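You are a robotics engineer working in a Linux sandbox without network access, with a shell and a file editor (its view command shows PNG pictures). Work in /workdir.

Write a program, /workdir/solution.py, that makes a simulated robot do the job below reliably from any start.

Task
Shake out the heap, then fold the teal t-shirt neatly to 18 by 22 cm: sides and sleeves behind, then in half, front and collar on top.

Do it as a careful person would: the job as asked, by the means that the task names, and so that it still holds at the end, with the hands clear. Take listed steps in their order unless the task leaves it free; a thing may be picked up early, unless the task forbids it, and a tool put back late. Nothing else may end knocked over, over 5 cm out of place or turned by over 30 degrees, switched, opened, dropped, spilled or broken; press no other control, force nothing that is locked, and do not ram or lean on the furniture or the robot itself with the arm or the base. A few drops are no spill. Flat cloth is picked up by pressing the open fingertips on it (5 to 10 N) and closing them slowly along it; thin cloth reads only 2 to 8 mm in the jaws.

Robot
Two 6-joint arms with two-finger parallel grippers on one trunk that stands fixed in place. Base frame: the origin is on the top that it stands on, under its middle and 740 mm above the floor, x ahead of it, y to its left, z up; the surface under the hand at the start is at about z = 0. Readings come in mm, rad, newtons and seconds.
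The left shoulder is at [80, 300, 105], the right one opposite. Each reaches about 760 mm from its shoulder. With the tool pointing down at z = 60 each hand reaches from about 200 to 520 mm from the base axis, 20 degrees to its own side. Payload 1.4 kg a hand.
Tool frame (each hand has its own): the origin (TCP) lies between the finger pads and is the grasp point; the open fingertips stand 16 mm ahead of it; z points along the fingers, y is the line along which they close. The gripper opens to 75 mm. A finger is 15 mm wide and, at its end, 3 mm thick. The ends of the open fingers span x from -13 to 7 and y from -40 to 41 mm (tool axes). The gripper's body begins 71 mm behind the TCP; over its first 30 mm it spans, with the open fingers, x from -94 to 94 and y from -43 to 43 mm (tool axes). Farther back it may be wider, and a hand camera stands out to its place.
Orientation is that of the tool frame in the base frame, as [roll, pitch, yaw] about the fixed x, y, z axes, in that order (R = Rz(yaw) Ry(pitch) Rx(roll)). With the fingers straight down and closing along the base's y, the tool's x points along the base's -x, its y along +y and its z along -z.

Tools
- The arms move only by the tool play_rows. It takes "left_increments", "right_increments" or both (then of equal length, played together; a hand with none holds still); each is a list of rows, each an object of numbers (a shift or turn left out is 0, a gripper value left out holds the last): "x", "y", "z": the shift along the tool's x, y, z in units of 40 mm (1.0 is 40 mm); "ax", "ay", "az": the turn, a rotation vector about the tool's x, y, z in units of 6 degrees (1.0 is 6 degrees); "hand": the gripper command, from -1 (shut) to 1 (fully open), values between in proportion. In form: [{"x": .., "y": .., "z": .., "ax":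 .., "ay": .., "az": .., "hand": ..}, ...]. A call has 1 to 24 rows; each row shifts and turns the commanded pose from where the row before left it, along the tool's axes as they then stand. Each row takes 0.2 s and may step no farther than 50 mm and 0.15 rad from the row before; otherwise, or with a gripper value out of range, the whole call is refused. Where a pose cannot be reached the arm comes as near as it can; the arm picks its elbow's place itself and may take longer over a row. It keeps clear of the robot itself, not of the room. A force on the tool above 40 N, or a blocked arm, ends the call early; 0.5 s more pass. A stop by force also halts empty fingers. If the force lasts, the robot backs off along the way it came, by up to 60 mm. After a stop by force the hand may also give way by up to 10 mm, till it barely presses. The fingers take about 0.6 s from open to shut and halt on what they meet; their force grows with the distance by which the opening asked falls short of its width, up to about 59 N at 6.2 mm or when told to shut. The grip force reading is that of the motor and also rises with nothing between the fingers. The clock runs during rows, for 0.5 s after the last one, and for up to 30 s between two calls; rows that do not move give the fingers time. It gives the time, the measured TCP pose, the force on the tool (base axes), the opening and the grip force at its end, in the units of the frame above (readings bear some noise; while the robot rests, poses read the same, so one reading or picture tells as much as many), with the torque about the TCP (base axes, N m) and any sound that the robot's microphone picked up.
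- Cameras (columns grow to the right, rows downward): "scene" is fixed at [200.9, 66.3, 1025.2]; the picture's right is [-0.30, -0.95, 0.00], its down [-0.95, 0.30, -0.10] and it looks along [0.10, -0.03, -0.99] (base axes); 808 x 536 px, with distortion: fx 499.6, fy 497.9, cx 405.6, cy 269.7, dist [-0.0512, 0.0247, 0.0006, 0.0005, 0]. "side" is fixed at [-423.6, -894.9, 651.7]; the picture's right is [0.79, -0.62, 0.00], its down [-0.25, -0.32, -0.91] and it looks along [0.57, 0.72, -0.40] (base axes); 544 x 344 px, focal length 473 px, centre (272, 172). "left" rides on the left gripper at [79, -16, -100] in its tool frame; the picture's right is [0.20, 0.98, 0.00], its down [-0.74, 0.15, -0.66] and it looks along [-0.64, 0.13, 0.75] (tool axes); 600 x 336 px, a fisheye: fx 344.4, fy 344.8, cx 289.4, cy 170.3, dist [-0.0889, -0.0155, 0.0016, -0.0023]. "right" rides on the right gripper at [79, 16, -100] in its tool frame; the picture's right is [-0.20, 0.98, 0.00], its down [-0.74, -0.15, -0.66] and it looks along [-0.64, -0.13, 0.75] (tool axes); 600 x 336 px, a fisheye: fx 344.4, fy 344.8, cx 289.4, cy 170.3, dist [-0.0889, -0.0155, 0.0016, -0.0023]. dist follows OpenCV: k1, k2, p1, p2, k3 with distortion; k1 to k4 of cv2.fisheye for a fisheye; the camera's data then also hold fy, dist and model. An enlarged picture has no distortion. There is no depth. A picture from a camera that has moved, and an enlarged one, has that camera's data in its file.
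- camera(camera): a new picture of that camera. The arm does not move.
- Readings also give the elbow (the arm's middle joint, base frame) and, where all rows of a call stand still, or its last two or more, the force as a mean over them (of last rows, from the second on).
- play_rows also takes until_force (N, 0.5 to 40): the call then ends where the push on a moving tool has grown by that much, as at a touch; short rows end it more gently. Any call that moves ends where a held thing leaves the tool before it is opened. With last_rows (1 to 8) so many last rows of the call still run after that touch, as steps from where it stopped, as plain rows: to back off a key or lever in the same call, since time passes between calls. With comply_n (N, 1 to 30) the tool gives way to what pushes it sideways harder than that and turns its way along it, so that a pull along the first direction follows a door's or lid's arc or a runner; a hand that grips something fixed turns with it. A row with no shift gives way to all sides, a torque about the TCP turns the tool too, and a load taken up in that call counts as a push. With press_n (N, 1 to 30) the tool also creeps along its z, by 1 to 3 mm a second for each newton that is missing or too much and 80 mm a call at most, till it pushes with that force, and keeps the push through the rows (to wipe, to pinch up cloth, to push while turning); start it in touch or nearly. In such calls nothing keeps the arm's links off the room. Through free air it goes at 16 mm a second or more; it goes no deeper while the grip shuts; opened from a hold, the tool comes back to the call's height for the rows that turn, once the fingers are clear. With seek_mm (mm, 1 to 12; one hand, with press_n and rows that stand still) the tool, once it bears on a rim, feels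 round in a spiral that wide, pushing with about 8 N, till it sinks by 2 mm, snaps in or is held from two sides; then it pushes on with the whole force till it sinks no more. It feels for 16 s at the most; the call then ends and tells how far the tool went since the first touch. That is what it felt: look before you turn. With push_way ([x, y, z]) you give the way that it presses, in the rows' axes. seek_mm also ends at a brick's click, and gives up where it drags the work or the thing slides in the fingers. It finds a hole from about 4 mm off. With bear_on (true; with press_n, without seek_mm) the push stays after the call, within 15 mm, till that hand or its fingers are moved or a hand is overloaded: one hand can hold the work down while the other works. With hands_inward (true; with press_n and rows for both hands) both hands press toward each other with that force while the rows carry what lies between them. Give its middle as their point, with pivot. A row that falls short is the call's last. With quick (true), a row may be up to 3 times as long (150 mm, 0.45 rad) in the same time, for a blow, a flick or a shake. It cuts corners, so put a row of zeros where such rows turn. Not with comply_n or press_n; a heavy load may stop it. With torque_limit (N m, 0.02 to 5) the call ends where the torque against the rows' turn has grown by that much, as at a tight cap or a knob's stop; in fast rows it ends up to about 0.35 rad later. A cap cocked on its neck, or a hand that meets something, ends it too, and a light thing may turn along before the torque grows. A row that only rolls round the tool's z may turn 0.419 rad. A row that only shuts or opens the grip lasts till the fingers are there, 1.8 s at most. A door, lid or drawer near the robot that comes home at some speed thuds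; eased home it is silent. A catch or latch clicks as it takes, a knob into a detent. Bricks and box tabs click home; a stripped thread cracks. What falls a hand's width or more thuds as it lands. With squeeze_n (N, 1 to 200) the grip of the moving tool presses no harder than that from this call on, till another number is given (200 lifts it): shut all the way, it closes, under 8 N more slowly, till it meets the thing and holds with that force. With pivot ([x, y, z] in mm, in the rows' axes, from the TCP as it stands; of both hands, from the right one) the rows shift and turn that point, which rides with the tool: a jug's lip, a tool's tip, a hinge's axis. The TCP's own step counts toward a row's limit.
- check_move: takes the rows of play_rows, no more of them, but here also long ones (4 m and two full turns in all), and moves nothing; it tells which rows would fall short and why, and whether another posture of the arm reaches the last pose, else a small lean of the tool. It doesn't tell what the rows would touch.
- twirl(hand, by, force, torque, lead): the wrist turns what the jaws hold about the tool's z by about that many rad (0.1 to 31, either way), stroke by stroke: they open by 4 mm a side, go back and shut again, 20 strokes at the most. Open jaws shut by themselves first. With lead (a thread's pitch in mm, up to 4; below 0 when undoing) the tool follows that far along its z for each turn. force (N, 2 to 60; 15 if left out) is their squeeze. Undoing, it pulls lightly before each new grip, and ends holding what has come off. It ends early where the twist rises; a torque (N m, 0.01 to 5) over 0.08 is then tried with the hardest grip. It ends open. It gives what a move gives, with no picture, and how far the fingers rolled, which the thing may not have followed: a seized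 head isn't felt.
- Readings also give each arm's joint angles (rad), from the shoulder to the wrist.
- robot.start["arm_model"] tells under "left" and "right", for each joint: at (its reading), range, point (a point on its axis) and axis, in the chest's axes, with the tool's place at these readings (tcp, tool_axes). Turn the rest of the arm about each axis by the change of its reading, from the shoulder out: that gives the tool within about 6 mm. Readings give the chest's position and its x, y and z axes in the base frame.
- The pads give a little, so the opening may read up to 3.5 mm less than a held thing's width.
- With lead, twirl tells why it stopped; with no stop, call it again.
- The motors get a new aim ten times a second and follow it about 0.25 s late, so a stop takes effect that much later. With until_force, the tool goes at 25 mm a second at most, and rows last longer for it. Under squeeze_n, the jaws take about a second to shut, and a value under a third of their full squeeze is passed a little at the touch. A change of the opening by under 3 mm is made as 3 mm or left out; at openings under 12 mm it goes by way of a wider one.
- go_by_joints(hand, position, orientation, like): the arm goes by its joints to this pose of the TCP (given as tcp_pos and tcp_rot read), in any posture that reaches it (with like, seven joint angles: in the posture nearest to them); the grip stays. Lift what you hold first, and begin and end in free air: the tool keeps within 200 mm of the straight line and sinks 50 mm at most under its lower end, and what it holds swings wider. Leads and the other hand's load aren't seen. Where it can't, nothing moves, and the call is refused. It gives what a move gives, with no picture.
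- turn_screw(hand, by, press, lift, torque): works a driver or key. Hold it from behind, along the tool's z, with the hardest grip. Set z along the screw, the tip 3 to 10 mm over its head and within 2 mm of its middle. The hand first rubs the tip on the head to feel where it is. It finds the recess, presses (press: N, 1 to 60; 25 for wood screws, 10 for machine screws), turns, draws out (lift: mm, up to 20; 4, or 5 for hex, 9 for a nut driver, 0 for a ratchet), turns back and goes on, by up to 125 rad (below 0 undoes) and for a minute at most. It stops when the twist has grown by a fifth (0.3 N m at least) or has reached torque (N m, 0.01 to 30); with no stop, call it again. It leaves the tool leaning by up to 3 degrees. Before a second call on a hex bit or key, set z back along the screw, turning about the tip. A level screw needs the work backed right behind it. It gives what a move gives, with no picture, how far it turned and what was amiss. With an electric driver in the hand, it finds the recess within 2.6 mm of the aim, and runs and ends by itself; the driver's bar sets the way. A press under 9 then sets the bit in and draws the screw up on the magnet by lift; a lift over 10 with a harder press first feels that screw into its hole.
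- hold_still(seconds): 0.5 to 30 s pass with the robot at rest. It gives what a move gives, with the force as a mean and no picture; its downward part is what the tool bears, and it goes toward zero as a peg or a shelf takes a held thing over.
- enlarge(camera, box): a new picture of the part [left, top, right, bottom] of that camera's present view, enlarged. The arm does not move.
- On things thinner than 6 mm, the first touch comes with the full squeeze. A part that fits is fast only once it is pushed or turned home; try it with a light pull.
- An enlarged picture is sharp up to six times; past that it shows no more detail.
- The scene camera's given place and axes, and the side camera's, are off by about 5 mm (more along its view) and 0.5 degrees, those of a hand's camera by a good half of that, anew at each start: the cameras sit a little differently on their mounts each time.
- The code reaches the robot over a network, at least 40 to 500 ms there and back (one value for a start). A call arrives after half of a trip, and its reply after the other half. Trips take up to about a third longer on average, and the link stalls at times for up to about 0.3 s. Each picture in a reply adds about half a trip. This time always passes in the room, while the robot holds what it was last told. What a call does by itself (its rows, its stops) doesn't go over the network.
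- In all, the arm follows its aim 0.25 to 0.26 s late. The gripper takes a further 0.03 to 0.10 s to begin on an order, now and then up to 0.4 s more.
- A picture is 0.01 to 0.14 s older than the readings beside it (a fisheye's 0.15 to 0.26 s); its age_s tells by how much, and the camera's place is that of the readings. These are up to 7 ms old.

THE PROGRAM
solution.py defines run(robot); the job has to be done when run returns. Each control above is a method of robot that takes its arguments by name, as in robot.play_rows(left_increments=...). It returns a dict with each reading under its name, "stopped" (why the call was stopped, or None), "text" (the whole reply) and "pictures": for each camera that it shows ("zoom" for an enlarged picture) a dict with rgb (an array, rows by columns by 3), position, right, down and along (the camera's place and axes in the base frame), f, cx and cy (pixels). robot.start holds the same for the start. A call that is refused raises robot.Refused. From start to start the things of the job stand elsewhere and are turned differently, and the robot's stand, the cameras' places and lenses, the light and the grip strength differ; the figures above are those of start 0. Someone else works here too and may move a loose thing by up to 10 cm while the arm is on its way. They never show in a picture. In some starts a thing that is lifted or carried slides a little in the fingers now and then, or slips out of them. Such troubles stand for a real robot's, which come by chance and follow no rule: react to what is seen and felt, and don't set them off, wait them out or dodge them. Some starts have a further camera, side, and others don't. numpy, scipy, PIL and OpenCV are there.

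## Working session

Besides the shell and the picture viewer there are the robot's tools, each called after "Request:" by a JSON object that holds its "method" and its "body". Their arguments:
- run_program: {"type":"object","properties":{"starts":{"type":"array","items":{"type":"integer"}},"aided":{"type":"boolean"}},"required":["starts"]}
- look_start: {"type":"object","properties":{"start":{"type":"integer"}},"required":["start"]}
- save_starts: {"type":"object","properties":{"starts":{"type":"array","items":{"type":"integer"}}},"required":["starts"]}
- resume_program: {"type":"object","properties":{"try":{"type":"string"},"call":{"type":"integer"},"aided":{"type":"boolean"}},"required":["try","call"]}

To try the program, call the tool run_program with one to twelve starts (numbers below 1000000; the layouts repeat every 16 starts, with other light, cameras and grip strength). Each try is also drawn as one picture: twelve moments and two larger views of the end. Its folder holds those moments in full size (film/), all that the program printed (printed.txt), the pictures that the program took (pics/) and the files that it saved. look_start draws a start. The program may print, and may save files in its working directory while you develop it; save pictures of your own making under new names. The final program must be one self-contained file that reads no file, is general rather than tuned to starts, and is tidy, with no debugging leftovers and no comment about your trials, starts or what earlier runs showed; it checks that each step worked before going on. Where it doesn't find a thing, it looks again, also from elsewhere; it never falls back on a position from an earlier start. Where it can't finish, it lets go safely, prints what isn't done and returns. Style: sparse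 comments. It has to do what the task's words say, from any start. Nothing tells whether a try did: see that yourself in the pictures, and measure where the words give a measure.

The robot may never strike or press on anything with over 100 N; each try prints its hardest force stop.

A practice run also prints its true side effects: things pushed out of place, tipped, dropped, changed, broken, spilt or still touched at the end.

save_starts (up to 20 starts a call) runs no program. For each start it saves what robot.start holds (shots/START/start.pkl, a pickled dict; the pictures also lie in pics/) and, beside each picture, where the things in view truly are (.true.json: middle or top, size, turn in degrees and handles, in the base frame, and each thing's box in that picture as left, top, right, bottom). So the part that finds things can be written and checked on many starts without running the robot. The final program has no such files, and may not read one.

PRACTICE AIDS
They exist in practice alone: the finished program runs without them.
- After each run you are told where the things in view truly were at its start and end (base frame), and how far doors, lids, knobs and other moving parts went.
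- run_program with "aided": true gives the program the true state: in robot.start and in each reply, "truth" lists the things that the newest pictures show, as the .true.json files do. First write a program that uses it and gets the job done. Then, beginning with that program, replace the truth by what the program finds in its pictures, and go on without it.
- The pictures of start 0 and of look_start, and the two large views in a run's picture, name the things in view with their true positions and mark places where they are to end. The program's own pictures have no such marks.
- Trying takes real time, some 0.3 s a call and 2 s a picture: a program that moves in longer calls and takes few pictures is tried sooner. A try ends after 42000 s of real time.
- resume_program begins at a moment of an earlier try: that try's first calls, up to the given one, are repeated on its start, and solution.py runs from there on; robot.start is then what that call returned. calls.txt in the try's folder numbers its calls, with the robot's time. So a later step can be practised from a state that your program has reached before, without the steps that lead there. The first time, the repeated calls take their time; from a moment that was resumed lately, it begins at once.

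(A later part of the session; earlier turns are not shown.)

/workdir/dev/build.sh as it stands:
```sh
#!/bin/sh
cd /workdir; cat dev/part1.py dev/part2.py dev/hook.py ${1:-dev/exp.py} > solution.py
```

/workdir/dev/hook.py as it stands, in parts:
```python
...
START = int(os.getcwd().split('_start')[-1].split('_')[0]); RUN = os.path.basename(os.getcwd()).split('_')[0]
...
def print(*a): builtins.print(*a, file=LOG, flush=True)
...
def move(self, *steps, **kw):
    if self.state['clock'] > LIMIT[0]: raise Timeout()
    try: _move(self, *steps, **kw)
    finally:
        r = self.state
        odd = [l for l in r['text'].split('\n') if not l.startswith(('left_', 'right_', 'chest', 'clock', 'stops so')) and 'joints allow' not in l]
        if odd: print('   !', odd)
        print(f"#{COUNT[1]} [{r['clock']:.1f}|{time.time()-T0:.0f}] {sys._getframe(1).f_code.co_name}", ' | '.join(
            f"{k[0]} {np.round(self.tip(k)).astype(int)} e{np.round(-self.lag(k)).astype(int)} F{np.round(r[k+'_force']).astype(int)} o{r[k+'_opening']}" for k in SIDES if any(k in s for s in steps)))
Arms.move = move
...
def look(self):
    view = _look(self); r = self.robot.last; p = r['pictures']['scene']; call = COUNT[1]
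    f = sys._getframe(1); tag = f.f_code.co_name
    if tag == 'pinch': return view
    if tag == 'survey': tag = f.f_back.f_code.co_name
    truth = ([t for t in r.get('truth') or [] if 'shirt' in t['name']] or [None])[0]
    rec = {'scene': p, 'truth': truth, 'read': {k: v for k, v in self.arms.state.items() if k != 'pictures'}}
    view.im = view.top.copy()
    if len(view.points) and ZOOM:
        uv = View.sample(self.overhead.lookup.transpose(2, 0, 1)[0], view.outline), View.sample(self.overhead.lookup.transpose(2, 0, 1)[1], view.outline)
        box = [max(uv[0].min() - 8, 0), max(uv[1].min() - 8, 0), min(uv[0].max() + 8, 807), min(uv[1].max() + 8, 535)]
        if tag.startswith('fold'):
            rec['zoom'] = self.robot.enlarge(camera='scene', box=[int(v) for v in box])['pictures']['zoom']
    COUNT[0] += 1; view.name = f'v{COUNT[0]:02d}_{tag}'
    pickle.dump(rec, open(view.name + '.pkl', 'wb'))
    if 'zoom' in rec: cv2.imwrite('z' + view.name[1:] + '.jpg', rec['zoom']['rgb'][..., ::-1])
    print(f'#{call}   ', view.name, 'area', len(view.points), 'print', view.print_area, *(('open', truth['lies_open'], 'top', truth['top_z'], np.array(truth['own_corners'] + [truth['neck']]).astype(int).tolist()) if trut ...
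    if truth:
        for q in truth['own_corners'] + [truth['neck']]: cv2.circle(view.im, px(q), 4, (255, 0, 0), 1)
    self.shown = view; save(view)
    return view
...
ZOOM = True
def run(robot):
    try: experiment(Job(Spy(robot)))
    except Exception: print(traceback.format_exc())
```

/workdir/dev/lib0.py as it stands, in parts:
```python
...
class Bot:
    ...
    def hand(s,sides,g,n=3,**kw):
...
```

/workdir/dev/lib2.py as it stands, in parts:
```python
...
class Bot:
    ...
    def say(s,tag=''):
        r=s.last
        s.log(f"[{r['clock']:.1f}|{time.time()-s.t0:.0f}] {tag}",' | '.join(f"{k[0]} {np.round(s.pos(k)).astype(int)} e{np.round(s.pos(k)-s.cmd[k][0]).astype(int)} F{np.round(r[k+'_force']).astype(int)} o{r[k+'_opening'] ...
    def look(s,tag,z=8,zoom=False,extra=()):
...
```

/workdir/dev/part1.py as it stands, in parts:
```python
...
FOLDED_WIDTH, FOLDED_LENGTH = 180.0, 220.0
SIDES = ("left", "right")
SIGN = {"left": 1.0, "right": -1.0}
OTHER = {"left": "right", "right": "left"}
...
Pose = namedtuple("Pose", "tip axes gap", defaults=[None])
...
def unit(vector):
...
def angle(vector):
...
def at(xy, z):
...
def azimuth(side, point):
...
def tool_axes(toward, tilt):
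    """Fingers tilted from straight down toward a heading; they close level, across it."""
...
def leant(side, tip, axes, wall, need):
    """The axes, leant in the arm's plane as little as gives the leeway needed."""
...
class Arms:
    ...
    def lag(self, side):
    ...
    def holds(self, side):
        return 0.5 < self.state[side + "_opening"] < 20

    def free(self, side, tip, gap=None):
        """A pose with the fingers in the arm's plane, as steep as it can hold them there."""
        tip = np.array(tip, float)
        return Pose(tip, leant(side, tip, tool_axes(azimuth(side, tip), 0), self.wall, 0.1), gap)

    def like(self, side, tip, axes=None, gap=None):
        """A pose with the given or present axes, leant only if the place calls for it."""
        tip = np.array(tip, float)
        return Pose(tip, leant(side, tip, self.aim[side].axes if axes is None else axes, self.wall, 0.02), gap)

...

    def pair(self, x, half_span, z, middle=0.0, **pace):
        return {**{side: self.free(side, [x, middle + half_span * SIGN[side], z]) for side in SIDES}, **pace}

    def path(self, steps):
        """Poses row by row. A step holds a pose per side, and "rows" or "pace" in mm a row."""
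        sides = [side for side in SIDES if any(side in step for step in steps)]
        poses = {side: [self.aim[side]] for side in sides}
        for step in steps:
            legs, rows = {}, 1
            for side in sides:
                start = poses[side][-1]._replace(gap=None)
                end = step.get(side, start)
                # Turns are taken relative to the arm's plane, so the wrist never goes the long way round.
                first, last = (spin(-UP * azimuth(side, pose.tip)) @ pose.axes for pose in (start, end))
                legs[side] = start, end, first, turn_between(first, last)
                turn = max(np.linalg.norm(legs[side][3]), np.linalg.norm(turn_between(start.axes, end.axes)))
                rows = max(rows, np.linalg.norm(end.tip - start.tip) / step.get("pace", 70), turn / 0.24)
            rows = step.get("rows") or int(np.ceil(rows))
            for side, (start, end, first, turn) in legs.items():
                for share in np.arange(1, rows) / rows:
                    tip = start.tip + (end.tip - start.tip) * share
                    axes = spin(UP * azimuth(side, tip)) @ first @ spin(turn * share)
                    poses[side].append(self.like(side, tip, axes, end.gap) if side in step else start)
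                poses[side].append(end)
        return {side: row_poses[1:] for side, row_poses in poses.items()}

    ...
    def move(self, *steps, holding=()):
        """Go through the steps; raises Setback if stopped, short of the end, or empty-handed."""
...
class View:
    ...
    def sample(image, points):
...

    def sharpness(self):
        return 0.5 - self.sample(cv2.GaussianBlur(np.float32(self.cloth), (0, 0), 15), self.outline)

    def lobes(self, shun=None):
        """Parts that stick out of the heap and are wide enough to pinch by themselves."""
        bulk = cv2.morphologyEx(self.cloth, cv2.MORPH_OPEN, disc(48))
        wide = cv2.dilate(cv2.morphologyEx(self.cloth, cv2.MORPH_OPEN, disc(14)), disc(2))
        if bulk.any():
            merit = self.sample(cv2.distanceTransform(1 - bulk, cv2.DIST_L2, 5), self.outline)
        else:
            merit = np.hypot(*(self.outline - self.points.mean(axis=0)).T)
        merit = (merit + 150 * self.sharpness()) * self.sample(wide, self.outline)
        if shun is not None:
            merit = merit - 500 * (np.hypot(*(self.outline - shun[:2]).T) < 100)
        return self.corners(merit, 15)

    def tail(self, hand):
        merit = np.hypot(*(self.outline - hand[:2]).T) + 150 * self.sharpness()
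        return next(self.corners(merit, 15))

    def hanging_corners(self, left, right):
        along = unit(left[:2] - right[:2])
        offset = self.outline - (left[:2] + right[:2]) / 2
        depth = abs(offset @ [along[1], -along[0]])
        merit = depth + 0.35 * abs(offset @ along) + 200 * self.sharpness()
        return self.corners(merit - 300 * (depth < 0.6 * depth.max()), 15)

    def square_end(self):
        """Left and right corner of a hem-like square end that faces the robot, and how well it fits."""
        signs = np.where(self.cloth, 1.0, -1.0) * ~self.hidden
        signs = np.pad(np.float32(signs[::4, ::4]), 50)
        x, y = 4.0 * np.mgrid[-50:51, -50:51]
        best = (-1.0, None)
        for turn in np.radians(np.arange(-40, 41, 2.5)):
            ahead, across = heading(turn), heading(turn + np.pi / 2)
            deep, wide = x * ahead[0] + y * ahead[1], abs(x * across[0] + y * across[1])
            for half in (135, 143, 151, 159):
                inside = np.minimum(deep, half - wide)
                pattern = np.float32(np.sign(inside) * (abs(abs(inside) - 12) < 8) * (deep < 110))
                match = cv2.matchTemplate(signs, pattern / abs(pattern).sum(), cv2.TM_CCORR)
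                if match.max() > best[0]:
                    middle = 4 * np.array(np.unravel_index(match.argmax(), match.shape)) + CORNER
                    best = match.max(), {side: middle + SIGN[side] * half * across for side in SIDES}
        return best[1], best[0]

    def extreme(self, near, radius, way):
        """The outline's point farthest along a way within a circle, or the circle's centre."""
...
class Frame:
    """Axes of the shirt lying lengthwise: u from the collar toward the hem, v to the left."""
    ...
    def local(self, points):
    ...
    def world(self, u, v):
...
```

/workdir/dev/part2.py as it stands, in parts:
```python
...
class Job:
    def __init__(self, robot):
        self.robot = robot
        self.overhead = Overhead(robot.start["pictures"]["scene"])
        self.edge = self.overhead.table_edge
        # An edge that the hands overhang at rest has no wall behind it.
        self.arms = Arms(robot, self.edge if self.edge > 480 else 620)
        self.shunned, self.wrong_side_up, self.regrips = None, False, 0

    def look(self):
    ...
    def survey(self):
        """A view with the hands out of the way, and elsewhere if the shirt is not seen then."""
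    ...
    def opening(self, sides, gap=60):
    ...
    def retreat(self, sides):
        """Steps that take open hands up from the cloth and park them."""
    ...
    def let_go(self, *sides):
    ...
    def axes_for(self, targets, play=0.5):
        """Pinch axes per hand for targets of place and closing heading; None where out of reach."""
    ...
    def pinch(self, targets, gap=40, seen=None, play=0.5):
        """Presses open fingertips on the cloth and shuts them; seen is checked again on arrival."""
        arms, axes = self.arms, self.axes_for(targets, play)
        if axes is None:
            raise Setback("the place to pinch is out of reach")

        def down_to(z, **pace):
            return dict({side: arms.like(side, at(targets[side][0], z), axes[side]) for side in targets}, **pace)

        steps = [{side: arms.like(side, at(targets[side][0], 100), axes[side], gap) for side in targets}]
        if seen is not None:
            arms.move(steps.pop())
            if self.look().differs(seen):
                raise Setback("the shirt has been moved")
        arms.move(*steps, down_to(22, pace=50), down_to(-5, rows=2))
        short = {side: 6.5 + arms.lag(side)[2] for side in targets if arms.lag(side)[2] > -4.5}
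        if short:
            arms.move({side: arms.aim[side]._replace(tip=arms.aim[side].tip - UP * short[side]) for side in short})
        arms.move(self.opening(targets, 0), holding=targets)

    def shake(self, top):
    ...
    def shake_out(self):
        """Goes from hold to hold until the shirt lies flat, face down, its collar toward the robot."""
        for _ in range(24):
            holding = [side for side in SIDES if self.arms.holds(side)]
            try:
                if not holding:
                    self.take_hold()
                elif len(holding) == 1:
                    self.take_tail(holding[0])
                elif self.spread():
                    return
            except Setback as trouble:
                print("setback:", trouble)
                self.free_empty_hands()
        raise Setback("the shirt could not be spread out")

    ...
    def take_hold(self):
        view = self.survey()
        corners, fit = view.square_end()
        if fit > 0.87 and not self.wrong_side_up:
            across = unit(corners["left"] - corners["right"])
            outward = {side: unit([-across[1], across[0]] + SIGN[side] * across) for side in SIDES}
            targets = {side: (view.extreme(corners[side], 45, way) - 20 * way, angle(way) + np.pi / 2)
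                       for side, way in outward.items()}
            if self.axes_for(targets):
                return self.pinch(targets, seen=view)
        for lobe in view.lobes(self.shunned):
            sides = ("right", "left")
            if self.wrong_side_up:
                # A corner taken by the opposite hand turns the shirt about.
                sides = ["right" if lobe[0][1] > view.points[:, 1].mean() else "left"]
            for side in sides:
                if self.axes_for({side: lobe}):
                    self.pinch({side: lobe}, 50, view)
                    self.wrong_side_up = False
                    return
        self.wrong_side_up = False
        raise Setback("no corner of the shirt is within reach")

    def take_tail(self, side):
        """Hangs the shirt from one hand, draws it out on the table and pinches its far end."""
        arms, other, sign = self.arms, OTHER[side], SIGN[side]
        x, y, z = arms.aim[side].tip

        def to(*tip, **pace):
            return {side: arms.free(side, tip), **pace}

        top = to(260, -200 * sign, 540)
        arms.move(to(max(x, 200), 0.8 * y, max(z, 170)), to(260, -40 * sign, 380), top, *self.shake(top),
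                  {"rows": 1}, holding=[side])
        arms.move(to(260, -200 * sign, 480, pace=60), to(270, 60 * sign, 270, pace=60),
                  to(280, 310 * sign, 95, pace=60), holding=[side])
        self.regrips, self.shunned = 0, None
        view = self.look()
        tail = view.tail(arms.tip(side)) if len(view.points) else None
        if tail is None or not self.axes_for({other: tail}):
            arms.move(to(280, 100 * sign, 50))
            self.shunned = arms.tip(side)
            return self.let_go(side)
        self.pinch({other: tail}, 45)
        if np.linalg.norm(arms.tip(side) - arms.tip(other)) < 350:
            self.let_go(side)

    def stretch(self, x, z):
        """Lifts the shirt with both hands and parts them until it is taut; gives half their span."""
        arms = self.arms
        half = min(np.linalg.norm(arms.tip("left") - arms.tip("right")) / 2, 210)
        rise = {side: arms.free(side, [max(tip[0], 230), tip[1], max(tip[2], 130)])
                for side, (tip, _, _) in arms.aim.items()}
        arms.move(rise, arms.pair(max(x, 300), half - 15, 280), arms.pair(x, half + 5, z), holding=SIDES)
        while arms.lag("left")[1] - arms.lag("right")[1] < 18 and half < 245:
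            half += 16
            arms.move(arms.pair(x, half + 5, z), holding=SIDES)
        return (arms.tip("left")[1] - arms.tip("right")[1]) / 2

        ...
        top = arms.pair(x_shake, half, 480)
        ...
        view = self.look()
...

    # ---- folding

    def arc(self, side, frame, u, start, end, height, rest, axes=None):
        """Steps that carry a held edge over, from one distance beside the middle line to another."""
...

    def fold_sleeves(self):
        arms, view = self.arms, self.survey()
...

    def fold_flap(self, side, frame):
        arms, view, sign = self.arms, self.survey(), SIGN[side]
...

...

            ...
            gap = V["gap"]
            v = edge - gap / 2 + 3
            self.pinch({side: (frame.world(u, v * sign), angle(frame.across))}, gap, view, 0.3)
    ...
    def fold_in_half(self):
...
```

```bash
cd /workdir; python3 - <<'E'
s=open('dev/part1.py').read()
old=s[s.index("    def free(self, side, tip, gap=None):"):s.index("    def like(self")]
s=s.replace(old,'''    def free(self, side, tip, gap=None, roll=0.0):
        """A pose with the fingers in the arm's plane, as steep as it can hold them there."""
        tip = np.array(tip, float)
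        return Pose(tip, leant(side, tip, tool_axes(azimuth(side, tip) - roll * SIGN[side], 0), self.wall, 0.1), gap)

''')
old=s[s.index("    def pair(self"):s.index("    def path(self")]
s=s.replace(old,'''    def pair(self, x, half_span, z, roll=0.0, **pace):
        return {**{side: self.free(side, [x, half_span * SIGN[side], z], roll=roll) for side in SIDES}, **pace}

''')
old=s[s.index("    def sharpness(self):"):s.index("    def lobes(self")]
s=s.replace(old,'''    def sharpness(self, scale=15):
        return 0.5 - self.sample(cv2.GaussianBlur(np.float32(self.cloth), (0, 0), scale), self.outline)

''')
old=s[s.index("    def hanging_corners(self"):s.index("    def square_end(self")]
s=s.replace(old,'''    def hanging_corners(self, hand, other):
        """Corners of the cloth that trails from two hands, those on the first hand's side favoured."""
        along = unit(hand[:2] - other[:2])
        offset = self.outline - (hand[:2] + other[:2]) / 2
        depth = abs(offset @ [along[1], -along[0]])
        merit = depth + 0.35 * offset @ along + 600 * self.sharpness(18)
        return self.corners(merit - 300 * (depth < 0.55 * depth.max()), 23)

''')
s=s.replace("return next(self.corners(merit, 15))","return next(self.corners(merit, 18))")
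s=s.replace("return 0.5 < self.state","return 0.8 < self.state")
open('dev/part1.py','w').write(s)

s=open('dev/part2.py').read()
s=s.replace("self.shunned, self.wrong_side_up, self.regrips = None, False, 0",'''self.shunned, self.wrong_side_up, self.by_hem = None, False, False
        self.latest, self.regrips = "left", 0''')
s=s.replace('''        arms.move(*steps, down_to(22, pace=50), down_to(-5, rows=2))
        short = {side: 6.5 + arms.lag(side)[2] for side in targets if arms.lag(side)[2] > -4.5}
''','''        arms.move(*steps, down_to(22, pace=50), down_to(-7, rows=2))
        short = {side: 8 + arms.lag(side)[2] for side in targets if arms.lag(side)[2] > -6}
''')
s=s.replace("arms.move(self.opening(targets, 0), holding=targets)",'arms.move(self.opening(targets, V["shut"]), holding=targets)')
s=s.replace('''            if self.axes_for(targets):
                return self.pinch(targets, seen=view)''','''            if self.axes_for(targets):
                self.pinch(targets, seen=view)
                self.by_hem = True
                return''')
s=s.replace("view.extreme(corners[side], 45, way) - 20 * way","view.extreme(corners[side], 45, way) - 22 * way")
s=s.replace('''                elif self.spread():
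                    return
            except Setback as trouble:
                print("setback:", trouble)
''','''                elif not self.by_hem:
                    self.spread()
                elif self.lay_by_hem():
                    return
            except Setback as trouble:
                print("setback:", trouble)
                self.by_hem = False
''')
s=s.replace('''        self.pinch({other: tail}, 45)
''','''        self.pinch({other: tail}, 45)
        self.latest = other
''')
old=s[s.index("    def stretch(self"):s.index("    # ---- folding")]
s=s.replace(old,'''    def lift(self, x, half, z):
        arms = self.arms
        rise = {side: arms.free(side, [max(tip[0], 230), tip[1], max(tip[2], 130)])
                for side, (tip, _, _) in arms.aim.items()}
        return rise, arms.pair(max(x, 300), half - 15, 280), arms.pair(x, half, z)

    def half_span(self):
        return np.linalg.norm(self.arms.tip("left") - self.arms.tip("right")) / 2

    def spread(self):
        """Shakes the shirt between both hands, lays it down and takes a better hold."""
        arms = self.arms
        half = min(self.half_span() + 8, 215)
        arms.move(*self.lift(245, half, 470), holding=SIDES)
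        while arms.lag("left")[1] - arms.lag("right")[1] < 15 and half < 245:
            half += 16
            arms.move(arms.pair(245, half, 470), holding=SIDES)
        half = self.half_span() - V["relax"]
        end = min(arms.wall - 65, self.edge + 40, 470)
        top = arms.pair(245, half, 470)
        arms.move(top, *self.shake(top), arms.pair(245, half, 400, rows=2), arms.pair(285, half, 320, rows=2),
                  arms.pair(end, half, 60, pace=50), holding=SIDES)
        view = self.look()
        self.regrips += 1
        if view.square_end()[1] > 0.87:
            self.set_down(SIDES)
        elif self.regrips < 3 and len(view.points) > 45000:
            self.regrip(view)
        else:
            self.set_down([OTHER[self.latest]])

    def regrip(self, view):
        """The hand nearer to the corner that hangs between the hands takes that corner instead."""
        arms = self.arms
        hands = arms.tip(self.latest), arms.tip(OTHER[self.latest])
        place, _ = next(view.hanging_corners(*hands))
        side = "left" if place[1] > 0 else "right"
        for last in (False, True):
            arms.move(self.opening([side]), {side: arms.free(side, [400, 300 * SIGN[side], 170])})
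            corners = self.look().hanging_corners(*hands)
            try:
                self.pinch({side: min(corners, key=lambda corner: np.linalg.norm(corner[0] - place))}, 42)
                self.latest = side
                return
            except Setback:
                if last:
                    raise

    def set_down(self, sides):
        """Lets go where the cloth cannot slide off the table."""
        arms = self.arms
        if max(arms.aim[side].tip[0] for side in SIDES) > self.edge - 45:
            arms.move({side: arms.free(side, [self.edge - 50, arms.aim[side].tip[1], 60]) for side in SIDES})
        self.let_go(*sides)

    def lay_by_hem(self):
        arms = self.arms
        half = self.half_span() + V["hem_taut"]
        end = min(arms.wall - 36, 520)
        x_shake, x_back, rows = V["lay"]
        roll = np.radians(V["roll"])
        top = arms.pair(x_shake, half, 490)
        arms.move(*self.lift(x_shake, half, 490), *self.shake(top), holding=SIDES)
        arms.move(arms.pair(x_back, half, 470, rows=rows), arms.pair(x_back + 20, half, 410, rows=1),
                  arms.pair(x_back + 70, half, 345, pace=50), arms.pair(300, half, 240, roll * 0.4, pace=50), holding=SIDES)
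        view = self.look()
        print("touched", view.points[:, 0].min())
        arms.move(arms.pair(end - 50, half, 75, roll, pace=50), arms.pair(end, half, 20, roll, pace=35), holding=SIDES)
        view = self.look()
        print("laid", view.points[:, 0].min(), arms.tip("left"), view.print_area)
        arms.move(self.opening(SIDES, 32), *self.retreat(SIDES))
        return True

''')
old=s[s.index("    def fold_sleeves(self"):s.index("    def fold_flap(self")]
s=s.replace(old,'''    def sleeve_corner(self, view, frame, side):
        way = unit(SIGN[side] * frame.across - 0.35 * frame.along)
        tip = view.extreme(frame.world(125, 200 * SIGN[side]), 90, way)
        inward = view.inward(tip)
        return tip + 22 * inward, angle(inward) + np.pi / 2

    def turn_sleeve(self, side, frame):
        u, v = frame.local(self.arms.tip(side)[:2]) * [1, SIGN[side]]
        height = V["arc"] * (v - FOLDED_WIDTH / 2)
        self.arms.move(*self.arc(side, frame, u, v, FOLDED_WIDTH - v + V["roll_up"], height, 20), holding=[side])
        self.let_go(side)

    def fold_sleeves(self):
        arms, view = self.arms, self.survey()
        frame = Frame(view, self.edge, 230)
        print("frame", frame.origin, frame.along, frame.width, frame.uneven, frame.length)
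        self.pinch({side: self.sleeve_corner(view, frame, side) for side in SIDES}, seen=view)
        u, v = V["sleeve"]
        arms.move({side: arms.like(side, at(arms.aim[side].tip, 30)) for side in SIDES},
                  dict({side: arms.like(side, at(frame.world(u, v * SIGN[side]), 25)) for side in SIDES}, pace=20),
                  {side: arms.like(side, at(frame.world(u, v * SIGN[side]), 10)) for side in SIDES}, holding=SIDES)
        self.let_go("right")
        self.look()
        self.turn_sleeve("left", frame)
        view = self.look()
        self.pinch({"right": self.sleeve_corner(view, frame, "right")})
        self.turn_sleeve("right", frame)
        return frame

''')
s=s.replace("v = edge - gap / 2 + 3","v = edge - gap / 2 - V['inset']")
open('dev/part2.py','w').write(s)
s=open('dev/hook.py').read()
s=s.replace("o{r[k+'_opening']}\"","o{r[k+'_opening']} f{r[k+'_finger_force']:.0f}\"")
s=s.replace("if tag.startswith('fold'):","if tag.startswith(('fold', 'lay')):")
s=s.replace("def run(robot):\n    try:","def run(robot):\n    print('began', time.strftime('%H:%M:%S'), os.getcwd(), V)\n    try:")
open('dev/hook.py','w').write(s)
E
cat > dev/exp.py <<'E'
A, B = (200, 110, 5), (330, 150, 4)
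V = dict(lay=A, flap='across', gap=30, inset=4, from_hem=55, over=5, half='along', half_u=26, half_z=110,
         shut=0.2, relax=10, hem_taut=3, roll=90, sleeve=(115, 216), arc=0.72, roll_up=10)
V.update({
    1: dict(),
    4: dict(lay=B, roll=108, flap='along', gap=36, half='across', half_u=22, shut=0),
}.get(START, {}))
def experiment(job):
    LIMIT[0] = job.arms.state['clock'] + 130
    job.shake_out()
    frame = job.fold_sleeves()
    for side in SIDES:
        try: job.fold_flap(side, frame)
        except Setback as e: print('setback', e); job.let_go(side)
    job.fold_in_half()
E
dev/build.sh; python3 dev/fake2.py 0 | cut -c1-150 | tail -75
```

```text
#22    v05_spread area 91745 print 408 open 0.19 top 97.0 [[152, -132, 2], [178, -78, 1], [181, -18, 1], [213, -169, 1], [205, -95, 61]]
#23 [40.7|2] let_go l [290 410 165] e[0 0 0] F[0 0 0] o75.0 f0 | r [ 290 -410  165] e[0 0 0] F[0 0 0] o75.0 f0
#24    v06_take_hold area 101902 print 0 open 0.19 top 97.0 [[152, -132, 2], [178, -78, 1], [181, -18, 1], [213, -169, 1], [205, -95, 61]]
    pinch right [248.41 187.2 ] closing 44 (asked 44) fingers [-0.25  0.26 -0.93]
#25 [43.5|2] pinch r [248 187 100] e[0 0 0] F[0 0 0] o50.0 f0
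#27 [45.3|2] pinch r [248 187   2] e[0 0 9] F[0 0 0] o50.0 f0
#28 [46.2|2] pinch r [248 187   2] e[0 0 9] F[0 0 0] o4 f0
#29 [51.5|2] take_tail r [260 200 540] e[0 0 0] F[0 0 0] o4 f0
#30 [54.8|2] take_tail r [ 280 -310   95] e[0 0 0] F[0 0 0] o4 f0
#31    v07_take_tail area 107023 print 0 open 0.19 top 97.0 [[152, -132, 2], [178, -78, 1], [181, -18, 1], [213, -169, 1], [205, -95, 61]]
    pinch left [250.46 187.12] closing 40 (asked 40) fingers [ 0. -0. -1.]
#32 [57.8|2] pinch l [250 187   2] e[0 0 9] F[0 0 0] o45.0 f0
#33 [58.7|2] pinch l [250 144   2] e[  0 -44   9] F[0 0 0] o4 f0
#34 [61.2|2] spread l [245 205 470] e[  0 -10   0] F[0 0 0] o4 f0 | r [ 245 -205  470] e[ 0 10  0] F[0 0 0] o4 f0
#35 [65.3|2] spread l [470 195  60] e[0 0 0] F[0 0 0] o4 f0 | r [ 470 -195   60] e[0 0 0] F[0 0 0] o4 f0
#36    v08_spread area 107023 print 0 open 0.19 top 97.0 [[152, -132, 2], [178, -78, 1], [181, -18, 1], [213, -169, 1], [205, -95, 61]]
#37 [67.1|2] regrip l [400 300 170] e[0 0 0] F[0 0 0] o60.0 f0
#38    v09_regrip area 107023 print 0 open 0.19 top 97.0 [[152, -132, 2], [178, -78, 1], [181, -18, 1], [213, -169, 1], [205, -95, 61]]
    pinch left [253.64 183.26] closing 40 (asked 40) fingers [ 0. -0. -1.]
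#39 [69.7|2] pinch l [254 183   2] e[0 0 9] F[0 0 0] o42.00000000000001 f0
#40 [70.6|2] pinch l [254 183   2] e[0 0 9] F[0 0 0] o4 f0
#41 [73.1|2] spread l [245 205 470] e[  0 -10   0] F[0 0 0] o4 f0 | r [ 245 -205  470] e[ 0 10  0] F[0 0 0] o4 f0
#42 [77.2|2] spread l [470 195  60] e[0 0 0] F[0 0 0] o4 f0 | r [ 470 -195   60] e[0 0 0] F[0 0 0] o4 f0
#43    v10_spread area 107023 print 0 open 0.19 top 97.0 [[152, -132, 2], [178, -78, 1], [181, -18, 1], [213, -169, 1], [205, -95, 61]]
#44 [79.0|3] regrip l [400 300 170] e[0 0 0] F[0 0 0] o60.0 f0
#45    v11_regrip area 107023 print 0 open 0.19 top 97.0 [[152, -132, 2], [178, -78, 1], [181, -18, 1], [213, -169, 1], [205, -95, 61]]
    pinch left [253.64 183.26] closing 40 (asked 40) fingers [ 0. -0. -1.]
#46 [81.6|3] pinch l [254 183   2] e[0 0 9] F[0 0 0] o42.00000000000001 f0
#47 [82.5|3] pinch l [254 183   2] e[0 0 9] F[0 0 0] o4 f0
#48 [85.0|3] spread l [245 205 470] e[  0 -10   0] F[0 0 0] o4 f0 | r [ 245 -205  470] e[ 0 10  0] F[0 0 0] o4 f0
#49 [89.1|3] spread l [470 195  60] e[0 0 0] F[0 0 0] o4 f0 | r [ 470 -195   60] e[0 0 0] F[0 0 0] o4 f0
#50    v12_spread area 107023 print 0 open 0.19 top 97.0 [[152, -132, 2], [178, -78, 1], [181, -18, 1], [213, -169, 1], [205, -95, 61]]
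#51 [91.7|3] let_go r [ 290 -410  165] e[0 0 0] F[0 0 0] o75.0 f0
#52 [96.0|3] take_tail l [ 260 -200  540] e[0 0 0] F[0 0 0] o4 f0
#53 [99.3|3] take_tail l [280 310  95] e[0 0 0] F[0 0 0] o4 f0
#54    v13_take_tail area 107023 print 0 open 0.19 top 97.0 [[152, -132, 2], [178, -78, 1], [181, -18, 1], [213, -169, 1], [205, -95, 61]]
    pinch right [ 269.08 -183.02] closing -177 (asked 183) fingers [-0.  0. -1.]
#55 [102.9|3] pinch r [ 269 -183    2] e[0 0 9] F[0 0 0] o45.0 f0
#56 [103.8|3] pinch r [ 269 -142    2] e[ 0 42  9] F[0 0 0] o4 f0
#57 [106.9|3] spread l [245 205 470] e[  0 -10   0] F[0 0 0] o4 f0 | r [ 245 -205  470] e[ 0 10  0] F[0 0 0] o4 f0
#58 [111.0|3] spread l [470 195  60] e[0 0 0] F[0 0 0] o4 f0 | r [ 470 -195   60] e[0 0 0] F[0 0 0] o4 f0
#59    v14_spread area 107023 print 0 open 0.19 top 97.0 [[152, -132, 2], [178, -78, 1], [181, -18, 1], [213, -169, 1], [205, -95, 61]]
#60 [112.8|3] regrip r [ 400 -300  170] e[0 0 0] F[0 0 0] o60.0 f0
#61    v15_regrip area 107023 print 0 open 0.19 top 97.0 [[152, -132, 2], [178, -78, 1], [181, -18, 1], [213, -169, 1], [205, -95, 61]]
    pinch right [156.54 -41.42] closing 101 (asked 101) fingers [ 0.  0. -1.]
#62 [115.8|3] pinch r [157 -41   2] e[0 0 9] F[0 0 0] o42.00000000000001 f0
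#63 [116.7|3] pinch r [157 -41   2] e[0 0 9] F[0 0 0] o4 f0
#64 [119.8|3] spread l [245 205 470] e[ 0 -1  0] F[0 0 0] o4 f0 | r [ 245 -205  470] e[0 1 0] F[0 0 0] o4 f0
#65 [120.7|3] spread l [245 205 470] e[  0 -17   0] F[0 0 0] o4 f0 | r [ 245 -205  470] e[ 0 17  0] F[0 0 0] o4 f0
#66 [124.8|4] spread l [470 195  60] e[0 0 0] F[0 0 0] o4 f0 | r [ 470 -195   60] e[0 0 0] F[0 0 0] o4 f0
#67    v16_spread area 107023 print 0 open 0.19 top 97.0 [[152, -132, 2], [178, -78, 1], [181, -18, 1], [213, -169, 1], [205, -95, 61]]
#68 [126.6|4] regrip r [ 400 -300  170] e[0 0 0] F[0 0 0] o60.0 f0
#69    v17_regrip area 107023 print 0 open 0.19 top 97.0 [[152, -132, 2], [178, -78, 1], [181, -18, 1], [213, -169, 1], [205, -95, 61]]
    pinch right [156.54 -41.42] closing 101 (asked 101) fingers [ 0.  0. -1.]
#70 [129.6|4] pinch r [157 -41   2] e[0 0 9] F[0 0 0] o42.00000000000001 f0
#71 [130.5|4] pinch r [157 -41   2] e[0 0 9] F[0 0 0] o4 f0
Traceback (most recent call last):
  File "/workdir/solution.py", line 860, in run
    try: experiment(Job(Spy(robot)))
         ~~~~~~~~~~^^^^^^^^^^^^^^^^^
  File "/workdir/solution.py", line 871, in experiment
    job.shake_out()
    ~~~~~~~~~~~~~^^
  File "/workdir/solution.py", line 539, in shake_out
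    self.spread()
    ~~~~~~~~~~~^^
  File "/workdir/solution.py", line 616, in spread
    arms.move(*self.lift(245, half, 470), holding=SIDES)
    ~~~~~~~~~^^^^^^^^^^^^^^^^^^^^^^^^^^^^^^^^^^^^^^^^^^^
  File "/workdir/solution.py", line 813, in move
    if self.state['clock'] > LIMIT[0]: raise Timeout()
                                       ^^^^^^^^^^^^^^^
<run_path>.Timeout
```

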